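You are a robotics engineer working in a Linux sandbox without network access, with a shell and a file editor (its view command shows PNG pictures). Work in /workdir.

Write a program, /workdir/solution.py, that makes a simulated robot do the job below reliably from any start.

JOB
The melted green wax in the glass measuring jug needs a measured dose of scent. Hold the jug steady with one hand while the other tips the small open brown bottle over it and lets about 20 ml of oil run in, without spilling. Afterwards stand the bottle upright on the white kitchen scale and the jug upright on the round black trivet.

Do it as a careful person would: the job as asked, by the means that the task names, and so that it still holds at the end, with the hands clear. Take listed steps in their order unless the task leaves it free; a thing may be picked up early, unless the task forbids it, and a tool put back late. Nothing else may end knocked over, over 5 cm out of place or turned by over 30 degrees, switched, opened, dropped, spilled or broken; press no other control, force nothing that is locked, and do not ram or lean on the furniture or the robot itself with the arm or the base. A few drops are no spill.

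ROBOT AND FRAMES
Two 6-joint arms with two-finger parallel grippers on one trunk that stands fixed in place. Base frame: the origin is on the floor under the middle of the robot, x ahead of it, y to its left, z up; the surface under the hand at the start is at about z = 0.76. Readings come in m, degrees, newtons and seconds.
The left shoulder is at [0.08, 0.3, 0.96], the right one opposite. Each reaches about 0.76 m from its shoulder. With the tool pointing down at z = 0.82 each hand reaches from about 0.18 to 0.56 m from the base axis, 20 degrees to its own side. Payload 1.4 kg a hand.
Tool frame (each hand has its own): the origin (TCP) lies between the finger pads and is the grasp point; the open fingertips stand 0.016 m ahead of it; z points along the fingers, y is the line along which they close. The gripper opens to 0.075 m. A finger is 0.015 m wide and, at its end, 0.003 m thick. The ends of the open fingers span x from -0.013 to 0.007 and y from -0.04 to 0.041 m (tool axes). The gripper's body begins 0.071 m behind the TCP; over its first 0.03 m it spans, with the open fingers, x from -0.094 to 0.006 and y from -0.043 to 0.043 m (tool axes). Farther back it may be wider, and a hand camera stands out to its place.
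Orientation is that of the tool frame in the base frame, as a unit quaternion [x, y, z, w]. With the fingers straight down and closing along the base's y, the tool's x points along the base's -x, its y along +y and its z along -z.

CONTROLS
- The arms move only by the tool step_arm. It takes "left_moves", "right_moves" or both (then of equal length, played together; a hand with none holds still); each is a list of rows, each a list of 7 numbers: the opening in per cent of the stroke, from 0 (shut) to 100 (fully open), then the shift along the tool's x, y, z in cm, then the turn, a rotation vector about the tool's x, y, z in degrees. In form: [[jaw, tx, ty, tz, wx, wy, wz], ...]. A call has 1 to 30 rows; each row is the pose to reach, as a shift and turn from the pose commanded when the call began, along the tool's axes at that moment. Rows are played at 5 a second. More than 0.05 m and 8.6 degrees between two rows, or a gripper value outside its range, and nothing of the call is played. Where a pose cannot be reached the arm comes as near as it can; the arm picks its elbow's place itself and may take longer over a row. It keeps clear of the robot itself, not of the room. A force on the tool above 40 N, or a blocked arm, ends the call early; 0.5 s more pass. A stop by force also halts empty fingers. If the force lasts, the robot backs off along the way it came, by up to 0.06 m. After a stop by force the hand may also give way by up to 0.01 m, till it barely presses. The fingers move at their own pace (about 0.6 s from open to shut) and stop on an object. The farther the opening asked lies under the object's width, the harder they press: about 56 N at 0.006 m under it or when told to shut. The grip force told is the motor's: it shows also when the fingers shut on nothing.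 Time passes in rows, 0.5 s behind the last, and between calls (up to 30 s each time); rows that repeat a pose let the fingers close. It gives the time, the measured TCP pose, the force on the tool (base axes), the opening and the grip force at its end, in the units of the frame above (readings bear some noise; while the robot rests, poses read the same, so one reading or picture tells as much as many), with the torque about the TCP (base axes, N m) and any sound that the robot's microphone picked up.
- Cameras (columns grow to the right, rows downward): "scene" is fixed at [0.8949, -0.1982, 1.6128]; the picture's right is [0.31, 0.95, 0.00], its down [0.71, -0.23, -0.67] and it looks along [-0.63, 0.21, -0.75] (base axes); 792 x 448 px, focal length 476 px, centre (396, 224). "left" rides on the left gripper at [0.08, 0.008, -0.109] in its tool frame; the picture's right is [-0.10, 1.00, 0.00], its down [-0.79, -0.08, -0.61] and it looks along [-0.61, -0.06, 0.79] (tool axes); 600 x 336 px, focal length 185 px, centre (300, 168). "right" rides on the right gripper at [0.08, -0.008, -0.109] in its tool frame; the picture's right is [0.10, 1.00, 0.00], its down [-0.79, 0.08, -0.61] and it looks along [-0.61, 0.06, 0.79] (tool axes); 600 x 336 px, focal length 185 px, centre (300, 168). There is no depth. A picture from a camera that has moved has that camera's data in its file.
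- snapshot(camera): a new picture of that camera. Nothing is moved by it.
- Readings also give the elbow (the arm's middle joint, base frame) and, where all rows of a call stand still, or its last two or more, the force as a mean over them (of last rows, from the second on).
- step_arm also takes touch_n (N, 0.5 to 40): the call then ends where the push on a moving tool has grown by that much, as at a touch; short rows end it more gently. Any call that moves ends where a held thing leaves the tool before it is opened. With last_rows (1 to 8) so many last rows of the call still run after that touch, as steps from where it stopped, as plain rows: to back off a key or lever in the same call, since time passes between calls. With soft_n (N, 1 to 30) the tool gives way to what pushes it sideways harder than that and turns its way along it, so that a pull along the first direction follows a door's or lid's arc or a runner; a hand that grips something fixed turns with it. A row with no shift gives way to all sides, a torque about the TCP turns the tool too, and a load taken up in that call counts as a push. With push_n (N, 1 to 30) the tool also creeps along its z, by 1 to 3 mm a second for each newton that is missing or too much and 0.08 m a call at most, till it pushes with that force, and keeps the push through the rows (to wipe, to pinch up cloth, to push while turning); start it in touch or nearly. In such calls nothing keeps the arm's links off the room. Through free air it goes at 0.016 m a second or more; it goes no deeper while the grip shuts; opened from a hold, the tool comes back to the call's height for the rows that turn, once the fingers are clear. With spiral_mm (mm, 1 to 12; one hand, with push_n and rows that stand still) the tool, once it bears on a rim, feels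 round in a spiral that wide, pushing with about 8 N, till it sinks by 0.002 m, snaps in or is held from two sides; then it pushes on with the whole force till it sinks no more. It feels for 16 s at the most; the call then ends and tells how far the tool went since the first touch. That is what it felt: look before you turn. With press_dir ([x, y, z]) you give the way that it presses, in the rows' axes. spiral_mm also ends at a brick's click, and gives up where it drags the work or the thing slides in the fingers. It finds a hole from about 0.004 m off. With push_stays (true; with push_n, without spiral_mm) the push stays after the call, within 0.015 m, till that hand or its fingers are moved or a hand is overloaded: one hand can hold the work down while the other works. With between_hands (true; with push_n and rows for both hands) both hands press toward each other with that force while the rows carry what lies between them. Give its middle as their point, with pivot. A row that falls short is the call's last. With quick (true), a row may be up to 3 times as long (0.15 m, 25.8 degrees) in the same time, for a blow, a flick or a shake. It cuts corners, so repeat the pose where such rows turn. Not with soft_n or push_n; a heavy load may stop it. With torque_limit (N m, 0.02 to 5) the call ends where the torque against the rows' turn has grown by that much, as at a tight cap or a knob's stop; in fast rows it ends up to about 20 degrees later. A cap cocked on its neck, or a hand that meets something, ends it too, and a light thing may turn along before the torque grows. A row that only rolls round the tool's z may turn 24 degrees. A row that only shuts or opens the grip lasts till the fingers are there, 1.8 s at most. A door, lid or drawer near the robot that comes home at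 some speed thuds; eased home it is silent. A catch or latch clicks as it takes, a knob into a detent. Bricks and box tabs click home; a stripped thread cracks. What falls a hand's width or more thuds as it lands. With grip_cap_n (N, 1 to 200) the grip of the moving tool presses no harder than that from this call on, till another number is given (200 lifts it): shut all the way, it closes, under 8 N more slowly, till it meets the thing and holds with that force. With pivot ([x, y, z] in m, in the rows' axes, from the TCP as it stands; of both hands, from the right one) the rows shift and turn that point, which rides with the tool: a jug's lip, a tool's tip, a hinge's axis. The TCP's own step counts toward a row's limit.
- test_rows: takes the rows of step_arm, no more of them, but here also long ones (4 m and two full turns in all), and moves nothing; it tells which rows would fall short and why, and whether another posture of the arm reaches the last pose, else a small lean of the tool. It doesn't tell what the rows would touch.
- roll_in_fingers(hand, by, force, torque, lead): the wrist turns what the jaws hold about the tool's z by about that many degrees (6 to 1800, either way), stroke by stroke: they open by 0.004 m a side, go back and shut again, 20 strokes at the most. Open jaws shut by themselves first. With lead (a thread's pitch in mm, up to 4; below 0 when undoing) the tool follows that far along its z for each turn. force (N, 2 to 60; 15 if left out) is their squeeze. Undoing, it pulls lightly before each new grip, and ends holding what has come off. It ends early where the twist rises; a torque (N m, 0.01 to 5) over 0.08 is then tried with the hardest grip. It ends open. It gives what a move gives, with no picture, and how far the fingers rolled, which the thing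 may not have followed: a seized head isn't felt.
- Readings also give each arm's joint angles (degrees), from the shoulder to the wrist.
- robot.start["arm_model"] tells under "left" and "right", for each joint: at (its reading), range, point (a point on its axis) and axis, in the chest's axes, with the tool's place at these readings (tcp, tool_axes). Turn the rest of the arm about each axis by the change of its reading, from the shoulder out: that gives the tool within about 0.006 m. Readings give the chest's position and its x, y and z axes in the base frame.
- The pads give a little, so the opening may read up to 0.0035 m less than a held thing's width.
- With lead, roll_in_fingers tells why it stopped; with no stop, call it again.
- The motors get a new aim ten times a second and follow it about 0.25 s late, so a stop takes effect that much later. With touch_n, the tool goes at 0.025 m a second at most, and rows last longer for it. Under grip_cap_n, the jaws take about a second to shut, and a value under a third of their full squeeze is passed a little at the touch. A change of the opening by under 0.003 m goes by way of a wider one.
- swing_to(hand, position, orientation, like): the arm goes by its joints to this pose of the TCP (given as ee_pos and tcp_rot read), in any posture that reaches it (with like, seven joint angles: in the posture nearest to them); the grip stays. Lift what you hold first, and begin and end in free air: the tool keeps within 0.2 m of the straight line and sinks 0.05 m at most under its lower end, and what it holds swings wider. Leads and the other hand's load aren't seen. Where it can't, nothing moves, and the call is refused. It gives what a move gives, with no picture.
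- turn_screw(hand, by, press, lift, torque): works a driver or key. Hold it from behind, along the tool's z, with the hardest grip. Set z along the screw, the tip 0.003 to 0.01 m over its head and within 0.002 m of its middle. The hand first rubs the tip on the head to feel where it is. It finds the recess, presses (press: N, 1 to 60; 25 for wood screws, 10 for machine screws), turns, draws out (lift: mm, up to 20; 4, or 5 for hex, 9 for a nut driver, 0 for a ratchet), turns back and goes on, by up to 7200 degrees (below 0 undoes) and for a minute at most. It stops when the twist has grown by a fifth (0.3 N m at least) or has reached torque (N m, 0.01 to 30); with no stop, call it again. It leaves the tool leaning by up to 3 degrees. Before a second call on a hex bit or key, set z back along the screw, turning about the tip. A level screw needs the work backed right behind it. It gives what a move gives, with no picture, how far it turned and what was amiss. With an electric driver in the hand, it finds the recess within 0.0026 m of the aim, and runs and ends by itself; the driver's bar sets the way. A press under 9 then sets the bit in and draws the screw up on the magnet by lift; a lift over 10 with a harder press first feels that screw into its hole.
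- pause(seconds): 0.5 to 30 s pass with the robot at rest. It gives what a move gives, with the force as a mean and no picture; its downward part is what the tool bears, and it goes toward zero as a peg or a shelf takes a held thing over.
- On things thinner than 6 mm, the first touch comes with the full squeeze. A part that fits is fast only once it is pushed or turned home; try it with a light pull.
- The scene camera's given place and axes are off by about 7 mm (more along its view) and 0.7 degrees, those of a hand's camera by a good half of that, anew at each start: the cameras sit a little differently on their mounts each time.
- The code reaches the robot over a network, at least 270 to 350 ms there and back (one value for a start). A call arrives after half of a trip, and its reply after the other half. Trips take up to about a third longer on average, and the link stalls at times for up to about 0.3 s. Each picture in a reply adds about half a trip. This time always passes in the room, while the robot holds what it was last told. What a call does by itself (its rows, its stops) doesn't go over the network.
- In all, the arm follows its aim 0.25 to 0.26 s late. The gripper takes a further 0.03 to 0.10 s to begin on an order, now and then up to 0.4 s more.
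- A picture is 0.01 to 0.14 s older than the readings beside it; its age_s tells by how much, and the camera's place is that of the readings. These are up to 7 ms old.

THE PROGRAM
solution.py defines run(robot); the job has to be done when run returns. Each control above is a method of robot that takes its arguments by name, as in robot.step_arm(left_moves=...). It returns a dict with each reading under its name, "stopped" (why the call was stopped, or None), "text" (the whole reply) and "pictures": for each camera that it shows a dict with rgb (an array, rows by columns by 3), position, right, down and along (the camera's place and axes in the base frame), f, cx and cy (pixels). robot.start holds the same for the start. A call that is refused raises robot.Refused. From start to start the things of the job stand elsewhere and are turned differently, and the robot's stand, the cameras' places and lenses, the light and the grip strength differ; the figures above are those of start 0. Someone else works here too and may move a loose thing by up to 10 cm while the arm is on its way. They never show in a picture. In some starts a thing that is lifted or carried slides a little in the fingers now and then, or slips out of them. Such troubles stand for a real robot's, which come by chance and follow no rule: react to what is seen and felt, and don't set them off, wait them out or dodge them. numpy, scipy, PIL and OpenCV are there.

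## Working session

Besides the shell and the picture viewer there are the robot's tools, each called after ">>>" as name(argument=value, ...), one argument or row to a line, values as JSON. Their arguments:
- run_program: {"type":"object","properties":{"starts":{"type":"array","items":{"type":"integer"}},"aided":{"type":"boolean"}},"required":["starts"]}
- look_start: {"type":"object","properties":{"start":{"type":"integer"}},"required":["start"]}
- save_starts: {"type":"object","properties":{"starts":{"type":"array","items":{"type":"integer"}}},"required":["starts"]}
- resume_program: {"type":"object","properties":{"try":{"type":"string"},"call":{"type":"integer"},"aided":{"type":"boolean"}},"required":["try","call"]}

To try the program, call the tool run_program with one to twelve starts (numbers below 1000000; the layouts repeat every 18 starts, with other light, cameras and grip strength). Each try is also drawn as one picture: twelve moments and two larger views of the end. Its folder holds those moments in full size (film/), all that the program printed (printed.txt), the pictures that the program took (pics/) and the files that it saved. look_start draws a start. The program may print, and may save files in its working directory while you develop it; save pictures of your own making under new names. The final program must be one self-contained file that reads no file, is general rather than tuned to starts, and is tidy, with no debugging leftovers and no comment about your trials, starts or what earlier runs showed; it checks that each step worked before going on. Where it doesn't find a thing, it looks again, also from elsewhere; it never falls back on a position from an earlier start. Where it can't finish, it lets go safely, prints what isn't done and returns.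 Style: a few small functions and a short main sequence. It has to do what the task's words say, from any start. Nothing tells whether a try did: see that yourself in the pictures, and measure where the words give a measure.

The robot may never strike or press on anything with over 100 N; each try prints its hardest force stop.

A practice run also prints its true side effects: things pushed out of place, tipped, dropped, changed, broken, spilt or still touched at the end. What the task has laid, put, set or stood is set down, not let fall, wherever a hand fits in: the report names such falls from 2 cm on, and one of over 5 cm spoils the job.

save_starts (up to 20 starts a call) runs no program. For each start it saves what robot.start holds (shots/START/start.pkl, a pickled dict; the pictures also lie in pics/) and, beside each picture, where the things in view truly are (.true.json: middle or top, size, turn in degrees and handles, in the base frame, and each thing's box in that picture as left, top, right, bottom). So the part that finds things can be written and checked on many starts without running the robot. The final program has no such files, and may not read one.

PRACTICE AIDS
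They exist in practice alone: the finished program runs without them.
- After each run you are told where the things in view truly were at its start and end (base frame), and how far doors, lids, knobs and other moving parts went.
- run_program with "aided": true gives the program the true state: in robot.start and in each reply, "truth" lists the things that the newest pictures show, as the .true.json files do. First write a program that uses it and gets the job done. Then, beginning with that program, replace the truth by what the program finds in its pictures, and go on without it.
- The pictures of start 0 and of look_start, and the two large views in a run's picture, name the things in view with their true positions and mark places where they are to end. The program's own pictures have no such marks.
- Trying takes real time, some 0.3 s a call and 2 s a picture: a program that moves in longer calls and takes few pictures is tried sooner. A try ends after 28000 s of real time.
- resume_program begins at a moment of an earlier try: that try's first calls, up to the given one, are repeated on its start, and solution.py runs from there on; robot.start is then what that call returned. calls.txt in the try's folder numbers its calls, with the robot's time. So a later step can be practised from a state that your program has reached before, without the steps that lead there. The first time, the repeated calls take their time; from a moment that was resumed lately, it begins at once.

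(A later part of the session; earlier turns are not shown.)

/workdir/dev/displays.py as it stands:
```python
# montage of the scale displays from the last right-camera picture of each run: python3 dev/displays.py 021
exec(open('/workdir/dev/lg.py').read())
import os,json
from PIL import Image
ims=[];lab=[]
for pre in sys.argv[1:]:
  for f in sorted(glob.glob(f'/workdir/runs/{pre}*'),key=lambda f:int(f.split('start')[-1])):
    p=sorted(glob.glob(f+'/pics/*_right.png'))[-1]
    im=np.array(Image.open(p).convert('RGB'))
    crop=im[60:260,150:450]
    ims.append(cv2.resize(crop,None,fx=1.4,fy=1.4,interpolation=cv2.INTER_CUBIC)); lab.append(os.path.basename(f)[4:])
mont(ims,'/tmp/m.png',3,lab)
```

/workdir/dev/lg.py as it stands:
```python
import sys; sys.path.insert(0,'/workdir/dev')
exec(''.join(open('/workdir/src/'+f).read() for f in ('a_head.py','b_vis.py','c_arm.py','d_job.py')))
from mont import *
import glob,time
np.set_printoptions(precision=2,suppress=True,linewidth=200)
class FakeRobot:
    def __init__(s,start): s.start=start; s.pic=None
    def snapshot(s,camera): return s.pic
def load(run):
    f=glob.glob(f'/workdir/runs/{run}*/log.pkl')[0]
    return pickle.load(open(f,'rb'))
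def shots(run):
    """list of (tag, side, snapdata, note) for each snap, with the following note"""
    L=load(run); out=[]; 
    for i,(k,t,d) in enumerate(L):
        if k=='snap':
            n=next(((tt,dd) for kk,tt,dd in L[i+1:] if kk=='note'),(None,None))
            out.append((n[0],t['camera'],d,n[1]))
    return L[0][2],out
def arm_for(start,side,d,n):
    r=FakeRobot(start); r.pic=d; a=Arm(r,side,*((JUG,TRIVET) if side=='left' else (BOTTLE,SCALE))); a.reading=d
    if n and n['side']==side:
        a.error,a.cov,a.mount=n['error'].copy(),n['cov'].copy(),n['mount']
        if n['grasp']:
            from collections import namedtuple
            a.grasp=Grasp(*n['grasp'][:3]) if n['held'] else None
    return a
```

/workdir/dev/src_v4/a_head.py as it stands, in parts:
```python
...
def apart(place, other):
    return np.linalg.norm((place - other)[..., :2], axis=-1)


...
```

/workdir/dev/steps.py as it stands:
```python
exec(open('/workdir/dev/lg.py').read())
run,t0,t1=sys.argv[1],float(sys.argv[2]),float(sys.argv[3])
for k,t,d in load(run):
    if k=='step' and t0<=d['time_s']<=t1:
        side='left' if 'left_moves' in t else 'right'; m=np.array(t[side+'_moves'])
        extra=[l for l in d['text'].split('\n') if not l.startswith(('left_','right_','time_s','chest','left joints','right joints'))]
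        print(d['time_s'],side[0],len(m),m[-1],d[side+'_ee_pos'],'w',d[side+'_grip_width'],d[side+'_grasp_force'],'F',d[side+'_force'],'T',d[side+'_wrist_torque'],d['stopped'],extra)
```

>>> run_program(
  starts=[1035,1053,1054,1046,1049,1030,1052,1045],
  aided=true,
)

```text
start 1035: the program ran to its end; ended at 361 s after 279 calls; force stops 0; side effects: none; picture: runs/028_start1035/film.png
truly, at the start (base frame, m): glass measuring jug middle [0.473, 0.207, 0.809], turned -54.0 degrees; fragrance oil bottle middle [0.528, 0.076, 0.816], turned 5.0 degrees; kitchen scale pan top [0.498, -0.2, 0.778], turned -90.0 degrees; trivet top [0.384, 0.005, 0.778], turned 94.0 degrees; kitchen scale tare button middle [0.394, -0.255, 0.779], slid to -0.0 (shut 0.0, open 0.002); lid middle [0.43, -0.35, 0.768], turned -90.0 degrees; kitchen scale middle [0.48, -0.2, 0.769], turned -90.0 degrees; candle lighter middle [0.345, -0.57, 0.774], turned -90.0 degrees; lighter button middle [0.345, -0.543, 0.79], slid to -0.0 (shut 0.0, open 0.004); sponge middle [0.425, -0.58, 0.776]; trivet middle [0.384, 0.005, 0.769], turned 94.0 degrees; spoon rest middle [0.675, -0.37, 0.774], turned -6.0 degrees; craft stick middle [0.67, 0.535, 0.761], turned -92.0 degrees; silicone spatula middle [0.69, -0.525, 0.764], turned -90.0 degrees; craft stick middle [0.682, 0.524, 0.761], turned -91.0 degrees; candle wick middle [0.668, 0.034, 0.828]
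truly, at the end (base frame, m): glass measuring jug middle [0.386, 0.02, 0.827], turned -106.0 degrees; fragrance oil bottle middle [0.487, -0.204, 0.834], turned -23.0 degrees; kitchen scale pan top [0.498, -0.2, 0.778], turned -90.0 degrees; kitchen scale tare button middle [0.394, -0.255, 0.779], slid to -0.0 (shut 0.0, open 0.002); kitchen scale middle [0.48, -0.2, 0.769], turned -90.0 degrees; trivet middle [0.384, 0.005, 0.769], turned 94.0 degrees; lid middle [0.43, -0.35, 0.768], turned -90.0 degrees; candle lighter middle [0.345, -0.57, 0.774], turned -90.0 degrees; lighter button middle [0.345, -0.543, 0.79], slid to -0.0 (shut 0.0, open 0.004); spoon rest middle [0.675, -0.37, 0.774], turned -6.0 degrees; candle wick middle [0.668, 0.034, 0.828]; sponge middle [0.425, -0.58, 0.776]; wicked paper cup middle [0.696, 0.042, 0.804], turned -50.0 degrees; wicked paper cup middle [0.767, -0.049, 0.804], turned -65.0 degrees
truly, parts that move: kitchen scale tare button slides from 0 (shut) to 2 (open) mm: -0 at the start, -0 to -0 on the way, -0 at the end; lighter button slides from 0 (shut) to 4 (open) mm: -0 at the start, -0 to -0 on the way, -0 at the end

start 1053: the program ran to its end; ended at 363 s after 280 calls; force stops 0; side effects: none; picture: runs/028_start1053/film.png
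truly, at the start (base frame, m): glass measuring jug middle [0.473, 0.207, 0.809], turned -54.0 degrees; fragrance oil bottle middle [0.528, 0.076, 0.816], turned 5.0 degrees; kitchen scale pan top [0.498, -0.2, 0.778], turned -90.0 degrees; trivet top [0.384, 0.005, 0.778], turned 94.0 degrees; kitchen scale tare button middle [0.394, -0.255, 0.779], slid to -0.0 (shut 0.0, open 0.002); lid middle [0.43, -0.35, 0.768], turned -90.0 degrees; kitchen scale middle [0.48, -0.2, 0.769], turned -90.0 degrees; candle lighter middle [0.345, -0.57, 0.774], turned -90.0 degrees; lighter button middle [0.345, -0.543, 0.79], slid to -0.0 (shut 0.0, open 0.004); sponge middle [0.425, -0.58, 0.776]; trivet middle [0.384, 0.005, 0.769], turned 94.0 degrees; spoon rest middle [0.675, -0.37, 0.774], turned -6.0 degrees; silicone spatula middle [0.69, -0.525, 0.764], turned -90.0 degrees; craft stick middle [0.67, 0.535, 0.761], turned -92.0 degrees; candle wick middle [0.668, 0.034, 0.828]; craft stick middle [0.682, 0.524, 0.761], turned -91.0 degrees
truly, at the end (base frame, m): glass measuring jug middle [0.387, 0.022, 0.827], turned -106.0 degrees; fragrance oil bottle middle [0.487, -0.204, 0.834], turned -28.0 degrees; kitchen scale pan top [0.498, -0.2, 0.778], turned -90.0 degrees; kitchen scale tare button middle [0.394, -0.255, 0.779], slid to -0.0 (shut 0.0, open 0.002); kitchen scale middle [0.48, -0.2, 0.769], turned -90.0 degrees; trivet middle [0.384, 0.005, 0.769], turned 94.0 degrees; lid middle [0.43, -0.35, 0.768], turned -90.0 degrees; candle lighter middle [0.345, -0.57, 0.774], turned -90.0 degrees; lighter button middle [0.345, -0.543, 0.79], slid to -0.0 (shut 0.0, open 0.004); spoon rest middle [0.675, -0.37, 0.774], turned -6.0 degrees; candle wick middle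 [0.668, 0.034, 0.828]; sponge middle [0.425, -0.58, 0.776]; wicked paper cup middle [0.696, 0.042, 0.804], turned -50.0 degrees; wicked paper cup middle [0.767, -0.049, 0.804], turned -65.0 degrees
truly, parts that move: kitchen scale tare button slides from 0 (shut) to 2 (open) mm: -0 at the start, -0 to -0 on the way, -0 at the end; lighter button slides from 0 (shut) to 4 (open) mm: -0 at the start, -0 to -0 on the way, -0 at the end

start 1054: the program ran to its end; ended at 395 s after 301 calls; force stops 0; side effects: none; picture: runs/028_start1054/film.png
truly, at the start (base frame, m): glass measuring jug middle [0.411, 0.253, 0.809], turned -142.0 degrees; fragrance oil bottle middle [0.468, 0.027, 0.816], turned 125.0 degrees; kitchen scale pan top [0.448, -0.25, 0.778], turned -90.0 degrees; trivet top [0.345, 0.02, 0.778], turned -90.0 degrees; kitchen scale tare button middle [0.344, -0.305, 0.779], slid to -0.0 (shut 0.0, open 0.002); kitchen scale middle [0.43, -0.25, 0.769], turned -90.0 degrees; lid middle [0.38, -0.4, 0.768], turned -90.0 degrees; spoon rest middle [0.625, -0.42, 0.774], turned -6.0 degrees; trivet middle [0.345, 0.02, 0.769], turned -90.0 degrees; candle lighter middle [0.295, -0.62, 0.774], turned -90.0 degrees; craft stick middle [0.62, 0.485, 0.761], turned -92.0 degrees; craft stick middle [0.632, 0.474, 0.761], turned -91.0 degrees; lighter button middle [0.295, -0.593, 0.79], slid to -0.0 (shut 0.0, open 0.004); craft stick middle [0.662, 0.469, 0.761], turned -88.0 degrees; craft stick middle [0.647, 0.491, 0.761], turned -90.0 degrees; sponge middle [0.375, -0.63, 0.776]
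truly, at the end (base frame, m): glass measuring jug middle [0.354, 0.032, 0.827], turned -107.0 degrees; fragrance oil bottle middle [0.437, -0.253, 0.834], turned 82.0 degrees; kitchen scale pan top [0.448, -0.25, 0.778], turned -90.0 degrees; kitchen scale tare button middle [0.344, -0.305, 0.779], slid to -0.0 (shut 0.0, open 0.002); kitchen scale middle [0.43, -0.25, 0.769], turned -90.0 degrees; trivet middle [0.345, 0.02, 0.769], turned -90.0 degrees; lid middle [0.38, -0.4, 0.768], turned -90.0 degrees; candle lighter middle [0.295, -0.62, 0.774], turned -90.0 degrees; lighter button middle [0.295, -0.593, 0.79], slid to -0.0 (shut 0.0, open 0.004); spoon rest middle [0.625, -0.42, 0.774], turned -6.0 degrees; wicked paper cup middle [0.646, -0.008, 0.804], turned -50.0 degrees; sponge middle [0.375, -0.63, 0.776]; candle wick middle [0.698, 0.056, 0.836]; wicked paper cup middle [0.687, 0.084, 0.804], turned -10.0 degrees
truly, parts that move: kitchen scale tare button slides from 0 (shut) to 2 (open) mm: -0 at the start, -0 to -0 on the way, -0 at the end; lighter button slides from 0 (shut) to 4 (open) mm: -0 at the start, -0 to -0 on the way, -0 at the end

start 1046: the program ran to its end; ended at 380 s after 303 calls; force stops 0; side effects: none; picture: runs/028_start1046/film.png
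truly, at the start (base frame, m): glass measuring jug middle [0.431, 0.219, 0.809], turned -54.0 degrees; fragrance oil bottle middle [0.538, -0.176, 0.816], turned -159.0 degrees; kitchen scale pan top [0.498, -0.3, 0.778], turned -90.0 degrees; trivet top [0.454, -0.027, 0.778], turned -132.0 degrees; kitchen scale tare button middle [0.394, -0.355, 0.779], slid to -0.0 (shut 0.0, open 0.002); kitchen scale middle [0.48, -0.3, 0.769], turned -90.0 degrees; lid middle [0.43, -0.45, 0.768], turned -90.0 degrees; trivet middle [0.454, -0.027, 0.769], turned -132.0 degrees; craft stick middle [0.67, 0.435, 0.761], turned -92.0 degrees; craft stick middle [0.682, 0.424, 0.761], turned -91.0 degrees; spoon middle [0.42, 0.62, 0.769], turned 5.0 degrees; candle lighter middle [0.345, -0.67, 0.774], turned -90.0 degrees; craft stick middle [0.697, 0.441, 0.761], turned -90.0 degrees; lighter button middle [0.345, -0.643, 0.79], slid to -0.0 (shut 0.0, open 0.004); craft stick middle [0.712, 0.419, 0.761], turned -88.0 degrees; spoon rest middle [0.675, -0.47, 0.774], turned -6.0 degrees
truly, at the end (base frame, m): glass measuring jug middle [0.468, -0.004, 0.827], turned -103.0 degrees; fragrance oil bottle middle [0.484, -0.307, 0.834], turned -173.0 degrees; kitchen scale pan top [0.498, -0.3, 0.778], turned -90.0 degrees; trivet top [0.454, -0.027, 0.778], turned -132.0 degrees; kitchen scale tare button middle [0.394, -0.355, 0.779], slid to -0.0 (shut 0.0, open 0.002); trivet middle [0.454, -0.027, 0.769], turned -132.0 degrees; kitchen scale middle [0.48, -0.3, 0.769], turned -90.0 degrees; lid middle [0.43, -0.45, 0.768], turned -90.0 degrees; candle wick middle [0.668, -0.066, 0.828]; candle lighter middle [0.345, -0.67, 0.774], turned -90.0 degrees; wicked paper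 cup middle [0.696, -0.058, 0.804], turned -50.0 degrees; lighter button middle [0.345, -0.643, 0.79], slid to -0.0 (shut 0.0, open 0.004); wicked paper cup middle [0.737, 0.034, 0.804], turned -10.0 degrees; spoon rest middle [0.675, -0.47, 0.774], turned -6.0 degrees; sponge middle [0.425, -0.68, 0.776]; polka dot tray middle [0.753, -0.029, 0.78], turned -112.0 degrees
truly, parts that move: kitchen scale tare button slides from 0 (shut) to 2 (open) mm: -0 at the start, -0 to -0 on the way, -0 at the end; lighter button slides from 0 (shut) to 4 (open) mm: -0 at the start, -0 to -0 on the way, -0 at the end

start 1049: the program ran to its end; ended at 429 s after 356 calls; force stops 0; side effects: none; picture: runs/028_start1049/film.png
truly, at the start (base frame, m): glass measuring jug middle [0.451, 0.332, 0.809], turned -87.0 degrees; fragrance oil bottle middle [0.472, 0.03, 0.816], turned -163.0 degrees; kitchen scale pan top [0.448, -0.25, 0.778], turned -90.0 degrees; trivet top [0.335, -0.059, 0.778], turned 87.0 degrees; kitchen scale tare button middle [0.344, -0.305, 0.779], slid to -0.0 (shut 0.0, open 0.002); kitchen scale middle [0.43, -0.25, 0.769], turned -90.0 degrees; lid middle [0.38, -0.4, 0.768], turned -90.0 degrees; trivet middle [0.335, -0.059, 0.769], turned 87.0 degrees; spoon rest middle [0.625, -0.42, 0.774], turned -6.0 degrees; candle lighter middle [0.295, -0.62, 0.774], turned -90.0 degrees; craft stick middle [0.662, 0.469, 0.761], turned -88.0 degrees; sponge middle [0.375, -0.63, 0.776]; candle wick middle [0.618, -0.016, 0.828]; wicked paper cup middle [0.687, 0.084, 0.804], turned -10.0 degrees; craft stick middle [0.687, 0.497, 0.761], turned -81.0 degrees; silicone spatula middle [0.64, -0.575, 0.764], turned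 -90.0 degrees
truly, at the end (base frame, m): glass measuring jug middle [0.348, -0.047, 0.827], turned -118.0 degrees; fragrance oil bottle middle [0.441, -0.251, 0.834], turned 172.0 degrees; kitchen scale pan top [0.448, -0.25, 0.778], turned -90.0 degrees; kitchen scale tare button middle [0.344, -0.305, 0.779], slid to -0.0 (shut 0.0, open 0.002); kitchen scale middle [0.43, -0.25, 0.769], turned -90.0 degrees; trivet middle [0.335, -0.059, 0.769], turned 87.0 degrees; lid middle [0.38, -0.4, 0.768], turned -90.0 degrees; candle lighter middle [0.295, -0.62, 0.774], turned -90.0 degrees; candle wick middle [0.618, -0.016, 0.828]; lighter button middle [0.295, -0.593, 0.79], slid to -0.0 (shut 0.0, open 0.004); spoon rest middle [0.625, -0.42, 0.774], turned -6.0 degrees; wicked paper cup middle [0.646, -0.008, 0.804], turned -50.0 degrees; sponge middle [0.375, -0.63, 0.776]; candle wick middle [0.698, 0.056, 0.836]; wicked paper cup middle [0.687, 0.084, 0.804], turned -10.0 degrees; wicked paper cup middle [0.717, -0.099, 0.804], turned -65.0 degrees
truly, parts that move: kitchen scale tare button slides from 0 (shut) to 2 (open) mm: -0 at the start, -0 to -0 on the way, -0 at the end; lighter button slides from 0 (shut) to 4 (open) mm: -0 at the start, -0 to -0 on the way, -0 at the end

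start 1030: the program ran to its end; ended at 369 s after 293 calls; force stops 0; side effects: none; picture: runs/028_start1030/film.png
truly, at the start (base frame, m): glass measuring jug middle [0.469, 0.221, 0.809], turned -104.0 degrees; fragrance oil bottle middle [0.539, -0.09, 0.816], turned -85.0 degrees; kitchen scale pan top [0.498, -0.3, 0.778], turned -90.0 degrees; trivet top [0.395, -0.03, 0.778], turned -90.0 degrees; kitchen scale tare button middle [0.394, -0.355, 0.779], slid to -0.0 (shut 0.0, open 0.002); kitchen scale middle [0.48, -0.3, 0.769], turned -90.0 degrees; lid middle [0.43, -0.45, 0.768], turned -90.0 degrees; trivet middle [0.395, -0.03, 0.769], turned -90.0 degrees; craft stick middle [0.67, 0.435, 0.761], turned -92.0 degrees; craft stick middle [0.682, 0.424, 0.761], turned -91.0 degrees; candle lighter middle [0.345, -0.67, 0.774], turned -90.0 degrees; spoon middle [0.42, 0.62, 0.769], turned 5.0 degrees; craft stick middle [0.697, 0.441, 0.761], turned -90.0 degrees; spoon rest middle [0.675, -0.47, 0.774], turned -6.0 degrees; candle wick middle [0.668, -0.066, 0.828]; craft stick middle [0.712, 0.419, 0.761], turned -88.0 degrees
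truly, at the end (base frame, m): glass measuring jug middle [0.405, -0.012, 0.827], turned -108.0 degrees; fragrance oil bottle middle [0.499, -0.294, 0.834], turned -108.0 degrees; kitchen scale pan top [0.498, -0.3, 0.778], turned -90.0 degrees; trivet top [0.395, -0.03, 0.778], turned -90.0 degrees; kitchen scale tare button middle [0.394, -0.355, 0.779], slid to -0.0 (shut 0.0, open 0.002); kitchen scale middle [0.48, -0.3, 0.769], turned -90.0 degrees; trivet middle [0.395, -0.03, 0.769], turned -90.0 degrees; lid middle [0.43, -0.45, 0.768], turned -90.0 degrees; candle lighter middle [0.345, -0.67, 0.774], turned -90.0 degrees; spoon rest middle [0.675, -0.47, 0.774], turned -6.0 degrees; wicked paper cup middle [0.696, -0.058, 0.804], turned -50.0 degrees; sponge middle [0.425, -0.68, 0.776]; wicked paper cup middle [0.767, -0.149, 0.804], turned -65.0 degrees; wicked paper cup middle [0.737, 0.034, 0.804], turned -10.0 degrees; candle wick middle [0.797, -0.146, 0.842]
truly, parts that move: kitchen scale tare button slides from 0 (shut) to 2 (open) mm: -0 at the start, -0 to -0 on the way, -0 at the end

start 1052: the program ran to its end; ended at 390 s after 304 calls; force stops 0; side effects: none; picture: runs/028_start1052/film.png
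truly, at the start (base frame, m): glass measuring jug middle [0.506, 0.228, 0.809], turned 5.0 degrees; fragrance oil bottle middle [0.565, -0.051, 0.816], turned -102.0 degrees; kitchen scale pan top [0.548, -0.25, 0.778], turned -90.0 degrees; trivet top [0.426, -0.002, 0.778], turned -14.0 degrees; kitchen scale tare button middle [0.444, -0.305, 0.779], slid to -0.0 (shut 0.0, open 0.002); lid middle [0.48, -0.4, 0.768], turned -90.0 degrees; kitchen scale middle [0.53, -0.25, 0.769], turned -90.0 degrees; candle lighter middle [0.395, -0.62, 0.774], turned -90.0 degrees; lighter button middle [0.395, -0.593, 0.79], slid to -0.0 (shut 0.0, open 0.004); trivet middle [0.426, -0.002, 0.769], turned -14.0 degrees; sponge middle [0.475, -0.63, 0.776]; spoon rest middle [0.725, -0.42, 0.774], turned -6.0 degrees; craft stick middle [0.72, 0.485, 0.761], turned -92.0 degrees; craft stick middle [0.732, 0.474, 0.761], turned -91.0 degrees; spoon middle [0.47, 0.67, 0.769], turned 5.0 degrees; craft stick middle [0.747, 0.491, 0.761], turned -90.0 degrees
truly, at the end (base frame, m): glass measuring jug middle [0.443, 0.002, 0.827], turned -102.0 degrees; fragrance oil bottle middle [0.544, -0.252, 0.834], turned -124.0 degrees; kitchen scale pan top [0.548, -0.25, 0.778], turned -90.0 degrees; kitchen scale tare button middle [0.444, -0.305, 0.779], slid to -0.0 (shut 0.0, open 0.002); kitchen scale middle [0.53, -0.25, 0.769], turned -90.0 degrees; trivet middle [0.426, -0.002, 0.769], turned -14.0 degrees; lid middle [0.48, -0.4, 0.768], turned -90.0 degrees; candle lighter middle [0.395, -0.62, 0.774], turned -90.0 degrees; candle wick middle [0.718, -0.016, 0.828]; lighter button middle [0.395, -0.593, 0.79], slid to -0.0 (shut 0.0, open 0.004); spoon rest middle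 [0.725, -0.42, 0.774], turned -6.0 degrees; wicked paper cup middle [0.746, -0.008, 0.804], turned -50.0 degrees; sponge middle [0.475, -0.63, 0.776]; wicked paper cup middle [0.817, -0.099, 0.804], turned -65.0 degrees; wicked paper cup middle [0.787, 0.084, 0.804], turned -10.0 degrees
truly, parts that move: kitchen scale tare button slides from 0 (shut) to 2 (open) mm: -0 at the start, -0 to -0 on the way, -0 at the end; lighter button slides from 0 (shut) to 4 (open) mm: -0 at the start, -0 to -0 on the way, -0 at the end

start 1045: the program ran to its end; ended at 463 s after 283 calls; force stops 0; side effects: spilled 17 ml or g; something was spilt; picture: runs/028_start1045/film.png
truly, at the start (base frame, m): glass measuring jug middle [0.413, 0.156, 0.809], turned -84.0 degrees; fragrance oil bottle middle [0.462, -0.169, 0.816], turned 118.0 degrees; kitchen scale pan top [0.548, -0.3, 0.778], turned -90.0 degrees; trivet top [0.445, -0.03, 0.778], turned -90.0 degrees; kitchen scale tare button middle [0.444, -0.355, 0.779], slid to -0.0 (shut 0.0, open 0.002); kitchen scale middle [0.53, -0.3, 0.769], turned -90.0 degrees; lid middle [0.48, -0.45, 0.768], turned -90.0 degrees; trivet middle [0.445, -0.03, 0.769], turned -90.0 degrees; candle lighter middle [0.395, -0.67, 0.774], turned -90.0 degrees; spoon middle [0.47, 0.62, 0.769], turned 5.0 degrees; lighter button middle [0.395, -0.643, 0.79], slid to -0.0 (shut 0.0, open 0.004); craft stick middle [0.72, 0.435, 0.761], turned -92.0 degrees; craft stick middle [0.732, 0.424, 0.761], turned -91.0 degrees; craft stick middle [0.747, 0.441, 0.761], turned -90.0 degrees; candle wick middle [0.718, -0.066, 0.828]; spoon rest middle [0.725, -0.47, 0.774], turned -6.0 degrees
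truly, at the end (base frame, m): glass measuring jug middle [0.422, 0.103, 0.808], turned -105.0 degrees; fragrance oil bottle middle [0.551, -0.306, 0.834], turned 103.0 degrees; kitchen scale pan top [0.548, -0.3, 0.778], turned -90.0 degrees; trivet top [0.445, -0.03, 0.778], turned -90.0 degrees; kitchen scale tare button middle [0.444, -0.355, 0.779], slid to -0.0 (shut 0.0, open 0.002); kitchen scale middle [0.53, -0.3, 0.769], turned -90.0 degrees; lid middle [0.48, -0.45, 0.768], turned -90.0 degrees; trivet middle [0.445, -0.03, 0.769], turned -90.0 degrees; spoon rest middle [0.725, -0.47, 0.774], turned -6.0 degrees; candle wick middle [0.718, -0.066, 0.828]; candle lighter middle [0.395, -0.67, 0.774], turned -90.0 degrees; lighter button middle [0.395, -0.643, 0.79], slid to -0.0 (shut 0.0, open 0.004); wicked paper cup middle [0.746, -0.058, 0.804], turned -50.0 degrees; wicked paper cup middle [0.817, -0.149, 0.804], turned -65.0 degrees; sponge middle [0.475, -0.68, 0.776]; silicone spatula middle [0.74, -0.625, 0.764], turned -90.0 degrees
truly, parts that move: kitchen scale tare button slides from 0 (shut) to 2 (open) mm: -0 at the start, -0 to -0 on the way, -0 at the end; lighter button slides from 0 (shut) to 4 (open) mm: -0 at the start, -0 to -0 on the way, -0 at the end
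Trouble: the jug slipped in the fingers
Trouble: cannot see the jug's handle
Trouble: cannot see the jug's handle
Trouble: the fingers missed the jug
Trouble: the jug is not where it should be
Trouble: the jug is not where it should be
Trouble: cannot see the jug's handle
Trouble: cannot see the jug's handle
Trouble: cannot see the jug
Not done: dose the wax; stand the bottle on the scale; stand the jug on the trivet
```

```bash
cd /workdir
cut -c1-200 runs/028_start1045/notes.txt
```

```text
  4.4 #1 r survey       w75.2  | bottle z0 off [ 1. -1.  1.] t0 | trivet z0 off [ 0. -3.  0.] t0 | scale z0 off [ 4. -2.  0.] t0
 11.9 #2 r take_bottle  w75.2  | bottle z0 off [ 1. -1.  1.] t0
 14.8 #3 r take_bottle  w75.2  | bottle z0 off [0. 0. 1.] t0
 17.6 #4 r take_bottle  w75.2  | bottle z0 off [-1.  1.  1.] t0
 20.1 #5 r take_bottle  w75.2  | bottle z0 off [-1.  2.  1.] t0
 22.9 #5 r take         w40.6 F56 tcp [-2.  0. 56.] | bottle z-0 off [-0.  1.  0.] t0
 22.9 #6 r WATCH        w40.6 offset [ 16. -15.] moved 0 | scale z0 off [ 4. -2.  0.] t0
 27.1 #7 r grip/hold_o  w40.4 tilt 2.9 pitch 56 grip 56 | bottle z16 off [-3.  2.  0.] t3
 31.3 #9 r grip/hold_o  w40.4 tilt 0.4 pitch 56 grip 56 | bottle z34 off [1. 2. 1.] t1
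 36.0 #11 r grip/hold_o  w40.4 tilt 0.7 pitch 56 grip 56 | bottle z37 off [ 1.  0. -0.] t0
 40.8 #13 r grip/hold_o  w40.4 tilt 0.1 pitch 56 grip 56 | bottle z33 off [ 1.  1. -0.] t0
 45.3 #15 r grip/hold_o  w40.4 tilt 0.6 pitch 56 grip 56 | bottle z35 off [ 1.  1. -1.] t0
 50.0 #17 r grip/hold_o  w40.4 tilt 0.5 pitch 56 grip 56 | bottle z31 off [ 1.  1. -0.] t1
 54.6 #19 r grip/hold_o  w40.4 tilt 0.2 pitch 56 grip 56 | bottle z35 off [ 2.  0. -0.] t0
 58.8 #21 r grip/hold_o  w40.4 tilt 0.1 pitch 56 grip 56 | bottle z32 off [ 2.  0. -1.] t0
 64.3 #24 l survey       w75.1  | jug z0 off [ 0. -0.  0.] t0 az-96 | trivet z0 off [4. 0. 0.] t0
 69.2 #25 l find_jug     w75.1  | jug z0 off [-2.  0.  0.] t0 az-96
 74.0 #26 l find_jug     w75.1  | jug z0 off [-1.  0.  0.] t0 az-96
 74.0 #26 l HANDLE       w75.1  | jug z0 off [-1.  0.  0.] t0 az+2
 82.4 #27 l take_handle  w75.1  | jug z0 off [1. 2. 0.] t0 az+2
 85.1 #28 l take_handle  w75.1  | jug z0 off [1. 3. 0.] t0 az+2
 87.8 #29 l take_handle  w75.1  | jug z0 off [1. 3. 0.] t0 az+2
 90.5 #29 l take         w12.1 F57 tcp [71.  0. 85.] | jug z0 off [1. 3. 0.] t0 az+2
 90.5 #30 l WATCH        w12.1 offset [ 12. -16.] moved 0 | trivet z0 off [4. 0. 0.] t0
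 94.0 #31 l grip/hold_o  w12.1 tilt 1.0 pitch 46 grip 85 | jug z1 off [0. 3. 0.] t1 az+1
 97.8 #33 l grip/hold_o  w12.1 tilt 2.7 pitch 46 grip 85 | jug z3 off [-0.  4. -0.] t3 az+1
101.6 #35 l grip/hold_o  w12.1 tilt 2.4 pitch 46 grip 85 | jug z6 off [-0.  5.  1.] t3 az+1
105.4 #37 l grip/hold_o  w12.1 tilt 0.8 pitch 46 grip 85 | jug z12 off [1. 3. 1.] t1 az+1
109.8 #39 l grip/hold_o  w12.1 tilt 1.0 pitch 46 grip 85 | jug z21 off [1. 1. 1.] t1 az+0
114.4 #41 l grip/hold_o  w12.1 tilt 0.4 pitch 46 grip 85 | jug z18 off [1. 0. 1.] t1 az+1
118.4 #43 l grip/hold_o  w12.1 tilt 1.3 pitch 46 grip 85 | jug z25 off [-0.  0.  2.] t1 az+1
122.2 #45 l grip/hold_o  w12.1 tilt 0.6 pitch 46 grip 85 | jug z37 off [2. 1. 2.] t1 az+1
126.8 #47 l grip/hold_o  w12.1 tilt 1.0 pitch 46 grip 85 | jug z42 off [ 3. -1.  2.] t1 az+1
130.3 #50 l release      w0.0 Fz 1.0 | jug z65 off [ 20. -55.  66.] t36 az+5
143.8 #52 l survey       w74.4  | jug z0 off [ 6. -9.  1.] t36 az-79 | trivet z0 off [3. 2. 0.] t0
148.3 #53 l find_jug     w74.4  | jug z0 off [ 3. -8.  1.] t36 az-79
153.1 #54 l find_jug     w74.4  | jug z0 off [ 0. 12.  1.] t36 az-79
156.4 #55 l find_jug     w74.4  | jug z0 off [ 8. -8.  1.] t36 az-74
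161.2 #56 l find_jug     w74.4  | jug z0 off [ 4. -8.  1.] t37 az-70
169.8 #57 l find_jug     w74.4  | jug z0 off [ 0. 16.  1.] t37 az-62
178.6 #60 l survey       w74.4  | jug z0 off [ 6. -6.  1.] t37 az-75 | trivet z0 off [0. 6. 0.] t0
182.9 #61 l find_jug     w74.4  | jug z0 off [ 4. -6.  1.] t37 az-75
187.7 #62 l find_jug     w74.4  | jug z0 off [-3. 12.  1.] t37 az-74
191.1 #63 l find_jug     w74.4  | jug z0 off [ 5. -5.  1.] t37 az-70
195.9 #64 l find_jug     w74.4  | jug z0 off [ 5. -1.  1.] t37 az-70
204.5 #65 l find_jug     w74.4  | jug z0 off [-2. 10.  1.] t37 az-70
213.3 #68 l survey       w74.4  | jug z0 off [ 5. -0.  1.] t37 az-80 | trivet z0 off [ 1. 12.  0.] t0
217.6 #69 l find_jug     w74.4  | jug z0 off [1. 1. 1.] t37 az-80
222.3 #70 l find_jug     w74.4  | jug z0 off [-5. 12.  1.] t37 az-80
225.7 #71 l find_jug     w74.4  | jug z0 off [ 2. -2.  1.] t37 az-88
230.5 #72 l find_jug     w74.4  | jug z0 off [4. 8. 1.] t37 az-88
239.2 #73 l find_jug     w74.4  | jug z0 off [-3. 10.  1.] t37 az-88
239.2 #73 l HANDLE       w74.4  | jug z0 off [-3. 10.  1.] t37 az-152
247.8 #74 l take_handle  w74.4  | jug z0 off [-2. 10.  1.] t37 az-157
250.4 #75 l take_handle  w74.4  | jug z0 off [-0.  4.  1.] t37 az-156
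252.9 #76 l take_handle  w74.4  | jug z0 off [-1. -0.  1.] t37 az-151
   !! the fingers missed the jug in take_handle/take
266.8 #79 l survey       w75.1  | jug z0 off [ 6. 16.  1.] t37 az-65 | trivet z0 off [-2. 46.  0.] t0 | scale z0 off [-57. 255.   0.] t0
271.0 #80 l find_jug     w75.1  | jug z0 off [3. 7. 1.] t37 az-72
275.8 #81 l find_jug     w75.1  | jug z0 off [-4. 15.  1.] t37 az-72
279.1 #82 l find_jug     w75.1  | jug z0 off [1. 4. 1.] t37 az-81
279.1 #82 l HANDLE       w75.1  | jug z0 off [1. 4. 1.] t37 az-150
284.6 #83 l take_handle  w75.1  | jug z0 off [-2. 12.  1.] t37 az-154
288.7 #84 l take_handle  w75.1  | jug z0 off [-1.  9.  1.] t37 az-151
293.8 #85 l take_handle  w75.1 
305.1 #88 l survey       w75.1  | jug z0 off [ 9. 17.  1.] t37 az-64 | trivet z0 off [ 5. 45.  0.] t0
309.2 #89 l find_jug     w75.1  | jug z0 off [5. 7. 1.] t37 az-56
313.9 #90 l find_jug     w75.1  | jug z0 off [-5. 15.  1.] t37 az-56
317.3 #91 l find_jug     w75.1  | jug z0 off [-0.  8.  1.] t37 az-65
322.1 #92 l find_jug     w75.1  | jug z0 off [10. 20.  1.] t37 az-65
322.1 #92 l HANDLE       w75.1  | jug z0 off [10. 20.  1.] t37 az-143
326.7 #93 l take_handle  w75.1 
341.4 #96 l survey       w75.1  | jug z0 off [11. 24.  1.] t37 az-87 | trivet z0 off [ 8. 55.  0.] t0
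345.6 #97 l find_jug     w75.1  | jug z0 off [ 5. 15.  1.] t37 az-77
350.5 #98 l find_jug     w75.1  | jug z0 off [-7. 14.  1.] t37 az-77
354.0 #99 l find_jug     w75.1  | jug z0 off [-6. 15.  1.] t37 az-77
358.7 #100 l find_jug     w75.1  | jug z0 off [10. 33.  1.] t37 az-77
371.1 #101 l find_jug     w75.1  | jug z0 off [-1. 15.  1.] t37 az-73
379.4 #104 l survey       w75.1  | jug z0 off [ 1. 20.  1.] t37 az-78
387.6 #105 l find_jug     w75.1  | jug z0 off [ 5. 20.  1.] t37 az-68
392.6 #106 l find_jug     w75.1 
395.9 #107 l find_jug     w75.1 
400.4 #108 l find_jug     w75.1 
412.8 #109 l find_jug     w75.1 
421.3 #112 l survey       w75.1  | trivet z0 off [-192.  111.    0.] t0
423.9 #113 l survey       w75.1  | scale z0 off [ 5. 29.  0.] t0
426.8 #114 l survey       w75.1  | trivet z0 off [12. 27.  0.] t0
431.6 #115 l survey       w75.1  | scale z0 off [-55. 289.   0.] t0
434.3 #116 l survey       w75.1  | trivet z0 off [ 7. 65.  0.] t0 | scale z0 off [-52. 171.   0.] t0
436.7 #117 l survey       w75.1  | trivet z0 off [10. 67.  0.] t0 | scale z0 off [-51. 171.   0.] t0
439.0 #118 l survey       w75.1  | trivet z0 off [10. 69.  0.] t0 | scale z0 off [-50. 172.   0.] t0
441.6 #119 l survey       w75.1  | trivet z0 off [ 9. 71.  0.] t0 | scale z0 off [-50. 175.   0.] t0
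444.0 #120 l survey       w75.1  | trivet z0 off [11. 72.  0.] t0
446.3 #121 l survey       w75.1  | trivet z0 off [10. 72.  0.] t0 | scale z0 off [-48. 176.   0.] t0
453.8 #122 r release      w40.2 Fz 2.3 | bottle z17 off [ 2.  2. -1.] t1
```

View /workdir/runs/028_start1045/film.png

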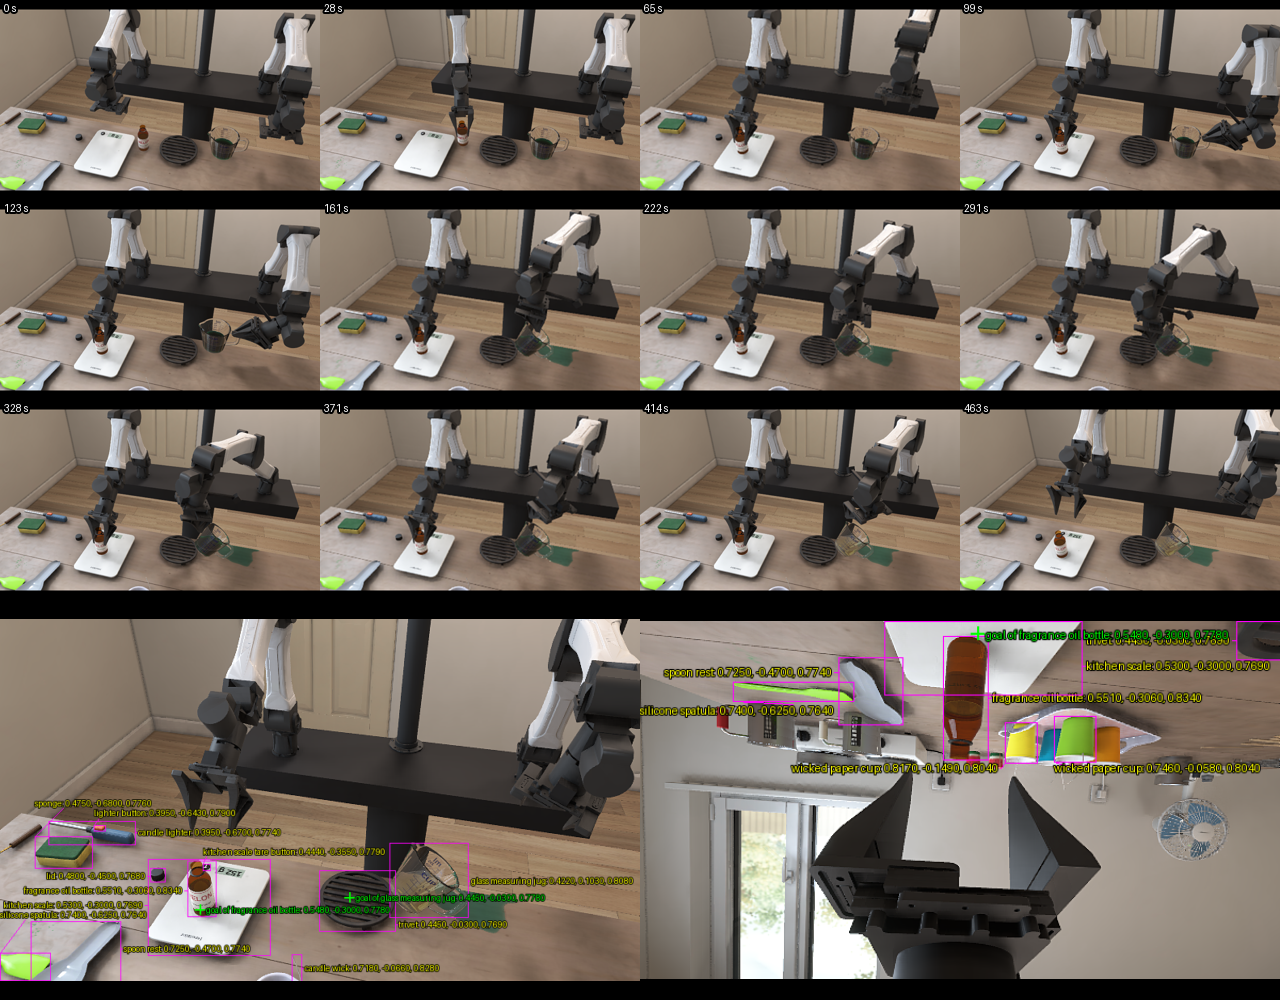

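```bash
cd /workdir
python3 dev/steps.py 028_start1045 108 133 | cut -c1-330; python3 - <<'E'
exec(open('/workdir/dev/lg.py').read())
for k,t,d in load('028_start1045'):
    if k=='snap' and 105<d['time_s']<146 and t['camera']!='scene': print(d['time_s'],np.round(d['truth0']['jug'],3), np.round(1000*apart(d['truth0']['jug'][:4],d['truth0']['trivet'][:4])))
E
```

```text
108.7 l 6 [ 0.    2.15 -0.74  1.98 -2.66  0.72  2.17] [0.4059, 0.2029, 0.8724] w 0.0121 57.2 F [-3.9, -1.5, -3.5] T [0.4, 0.02, 0.04] None []
109.8 l 1 [0. 0. 0. 0. 0. 0. 0.] [0.406, 0.2029, 0.8724] w 0.0121 57.1 F [-2.6, 0.1, -4.3] T [0.4, 0.05, -0.03] None []
113.3 l 7 [ 0.    1.52 -0.95  2.64 -3.2   0.23  1.64] [0.418, 0.1736, 0.8684] w 0.0121 57.1 F [-3.4, 0.4, -2.9] T [0.39, 0.0, -0.04] None []
114.4 l 1 [0. 0. 0. 0. 0. 0. 0.] [0.4194, 0.1739, 0.8689] w 0.0121 56.8 F [-2.7, 0.6, -3.9] T [0.37, -0.03, 0.0] None []
117.3 l 4 [ 0.    1.13 -0.05 -0.98 -0.28 -0.11 -0.3 ] [0.4177, 0.1741, 0.8756] w 0.0121 57.3 F [-0.9, -0.5, -8.3] T [0.39, 0.0, -0.01] None []
118.4 l 1 [0. 0. 0. 0. 0. 0. 0.] [0.4178, 0.1743, 0.8755] w 0.0121 57.0 F [-0.2, -0.3, -7.3] T [0.35, 0.01, 0.08] None []
121.1 l 3 [ 0.    0.63  0.23 -0.53  0.86 -0.09  0.94] [0.4199, 0.1747, 0.8874] w 0.0121 57.2 F [3.4, 1.5, -6.2] T [0.3, 0.01, 0.02] None []
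122.2 l 1 [0. 0. 0. 0. 0. 0. 0.] [0.4199, 0.1747, 0.8873] w 0.0121 56.9 F [4.2, 0.7, -5.5] T [0.33, 0.0, 0.01] None []
125.7 l 7 [ 0.    1.76 -1.03  2.46 -2.97 -0.12  1.85] [0.4286, 0.1452, 0.8931] w 0.0121 57.5 F [-3.8, -0.7, -4.7] T [0.27, 0.0, -0.01] None []
126.8 l 1 [0. 0. 0. 0. 0. 0. 0.] [0.4287, 0.1452, 0.8931] w 0.0121 56.8 F [-3.9, -1.0, -4.1] T [0.27, -0.02, -0.01] None []
130.3 l 7 [ 0.    1.3  -1.28  2.82 -3.26 -0.1   1.63] [0.4459, 0.1088, 0.9097] w 0.0 43.9 F [-5.5, 0.0, 1.0] T [0.11, -0.07, 0.04] None []
105.4 [ 0.4   0.15  0.77 96.    1.  ] 188.0
109.8 [ 0.41  0.13  0.78 94.    1.  ] 163.0
114.4 [ 0.42  0.1   0.78 90.    1.  ] 133.0
118.4 [ 0.42  0.1   0.78 90.    1.  ] 133.0
122.2 [ 0.42  0.1   0.8  90.    1.  ] 133.0
126.8 [ 0.42  0.07  0.8  87.    1.  ] 104.0
130.3 [ 0.42  0.08  0.76 79.   36.  ] 116.0
143.8 [ 0.42  0.08  0.76 79.   36.  ] 116.0
```

```bash
cd /workdir && for d in runs/028_*; do echo == $d; grep -E "let_ru|settle" $d/notes.txt | tail -14 | sed -E 's/.*(grip\/[a-z_]+).*btilt ([0-9.]+) \(([0-9.]+)\) ml ([0-9.]+).*/\2(\3):\4/' | tr '\n' ' '; echo; done; python3 dev/displays.py 028
```

```text
== runs/028_start1030
77.24(76.0):0.0 77.78(76.0):0.0 78.17(77.0):0.0 78.30(77.0):0.0 79.17(78.0):0.0 79.78(78.0):0.0 79.80(78.0):0.0 79.80(78.0):0.0 81.01(80.0):4.4 82.09(81.0):8.3 83.13(82.0):12.0 83.75(82.0):14.3 84.78(84.0):18.0 85.34(84.0):20.0 
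== runs/028_start1035
74.03(72.0):0.0 74.82(73.0):0.0 75.48(74.0):0.0 76.70(75.0):0.0 77.25(76.0):0.0 78.17(77.0):0.0 78.90(77.0):0.0 79.48(78.0):0.0 80.73(79.0):0.0 80.73(79.0):0.0 81.79(80.0):6.1 83.11(82.0):10.8 84.31(83.0):15.1 85.46(84.0):19.3 
== runs/028_start1045

== runs/028_start1046
78.45(77.0):0.0 78.58(77.0):0.0 79.14(78.0):0.0 79.38(78.0):0.0 79.91(79.0):0.0 80.15(79.0):0.0 80.87(80.0):0.0 80.87(80.0):0.0 81.53(80.0):3.7 82.82(82.0):8.3 83.73(83.0):11.6 84.70(84.0):15.1 85.34(84.0):17.4 85.95(85.0):19.6 
== runs/028_start1049
80.73(77.0):0.0 81.52(78.0):0.0 82.00(78.0):0.0 82.18(78.0):0.0 82.94(79.0):0.0 83.08(79.0):0.0 83.08(79.0):0.0 84.26(81.0):4.5 85.58(82.0):9.3 86.10(82.0):11.1 87.35(83.0):15.6 87.95(84.0):17.8 87.95(84.0):17.8 88.52(85.0):19.8 
== runs/028_start1052
77.15(75.0):0.0 77.62(76.0):0.0 78.38(76.0):0.0 79.33(77.0):0.0 79.53(78.0):0.0 80.43(78.0):0.0 80.59(79.0):0.0 81.70(80.0):0.0 81.70(80.0):0.0 82.66(81.0):5.4 84.00(82.0):10.3 85.16(83.0):14.5 85.62(84.0):16.1 86.50(84.0):19.3 
== runs/028_start1053
74.98(73.0):0.0 75.59(74.0):0.0 76.58(75.0):0.0 77.16(75.0):0.0 78.39(77.0):0.0 78.79(77.0):0.0 79.60(78.0):0.0 80.43(79.0):0.0 81.36(80.0):0.0 81.36(80.0):0.0 82.60(81.0):6.1 84.03(82.0):11.3 85.46(84.0):16.4 86.22(85.0):19.2 
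== runs/028_start1054
75.62(77.0):0.0 75.95(77.0):0.0 76.59(78.0):0.0 77.07(78.0):0.0 77.89(79.0):0.0 78.31(79.0):0.0 78.31(79.0):0.0 79.60(81.0):5.4 80.42(81.0):8.3 81.62(83.0):12.7 82.65(84.0):16.4 82.92(84.0):17.4 83.35(84.0):18.9 84.02(85.0):21.3 
```

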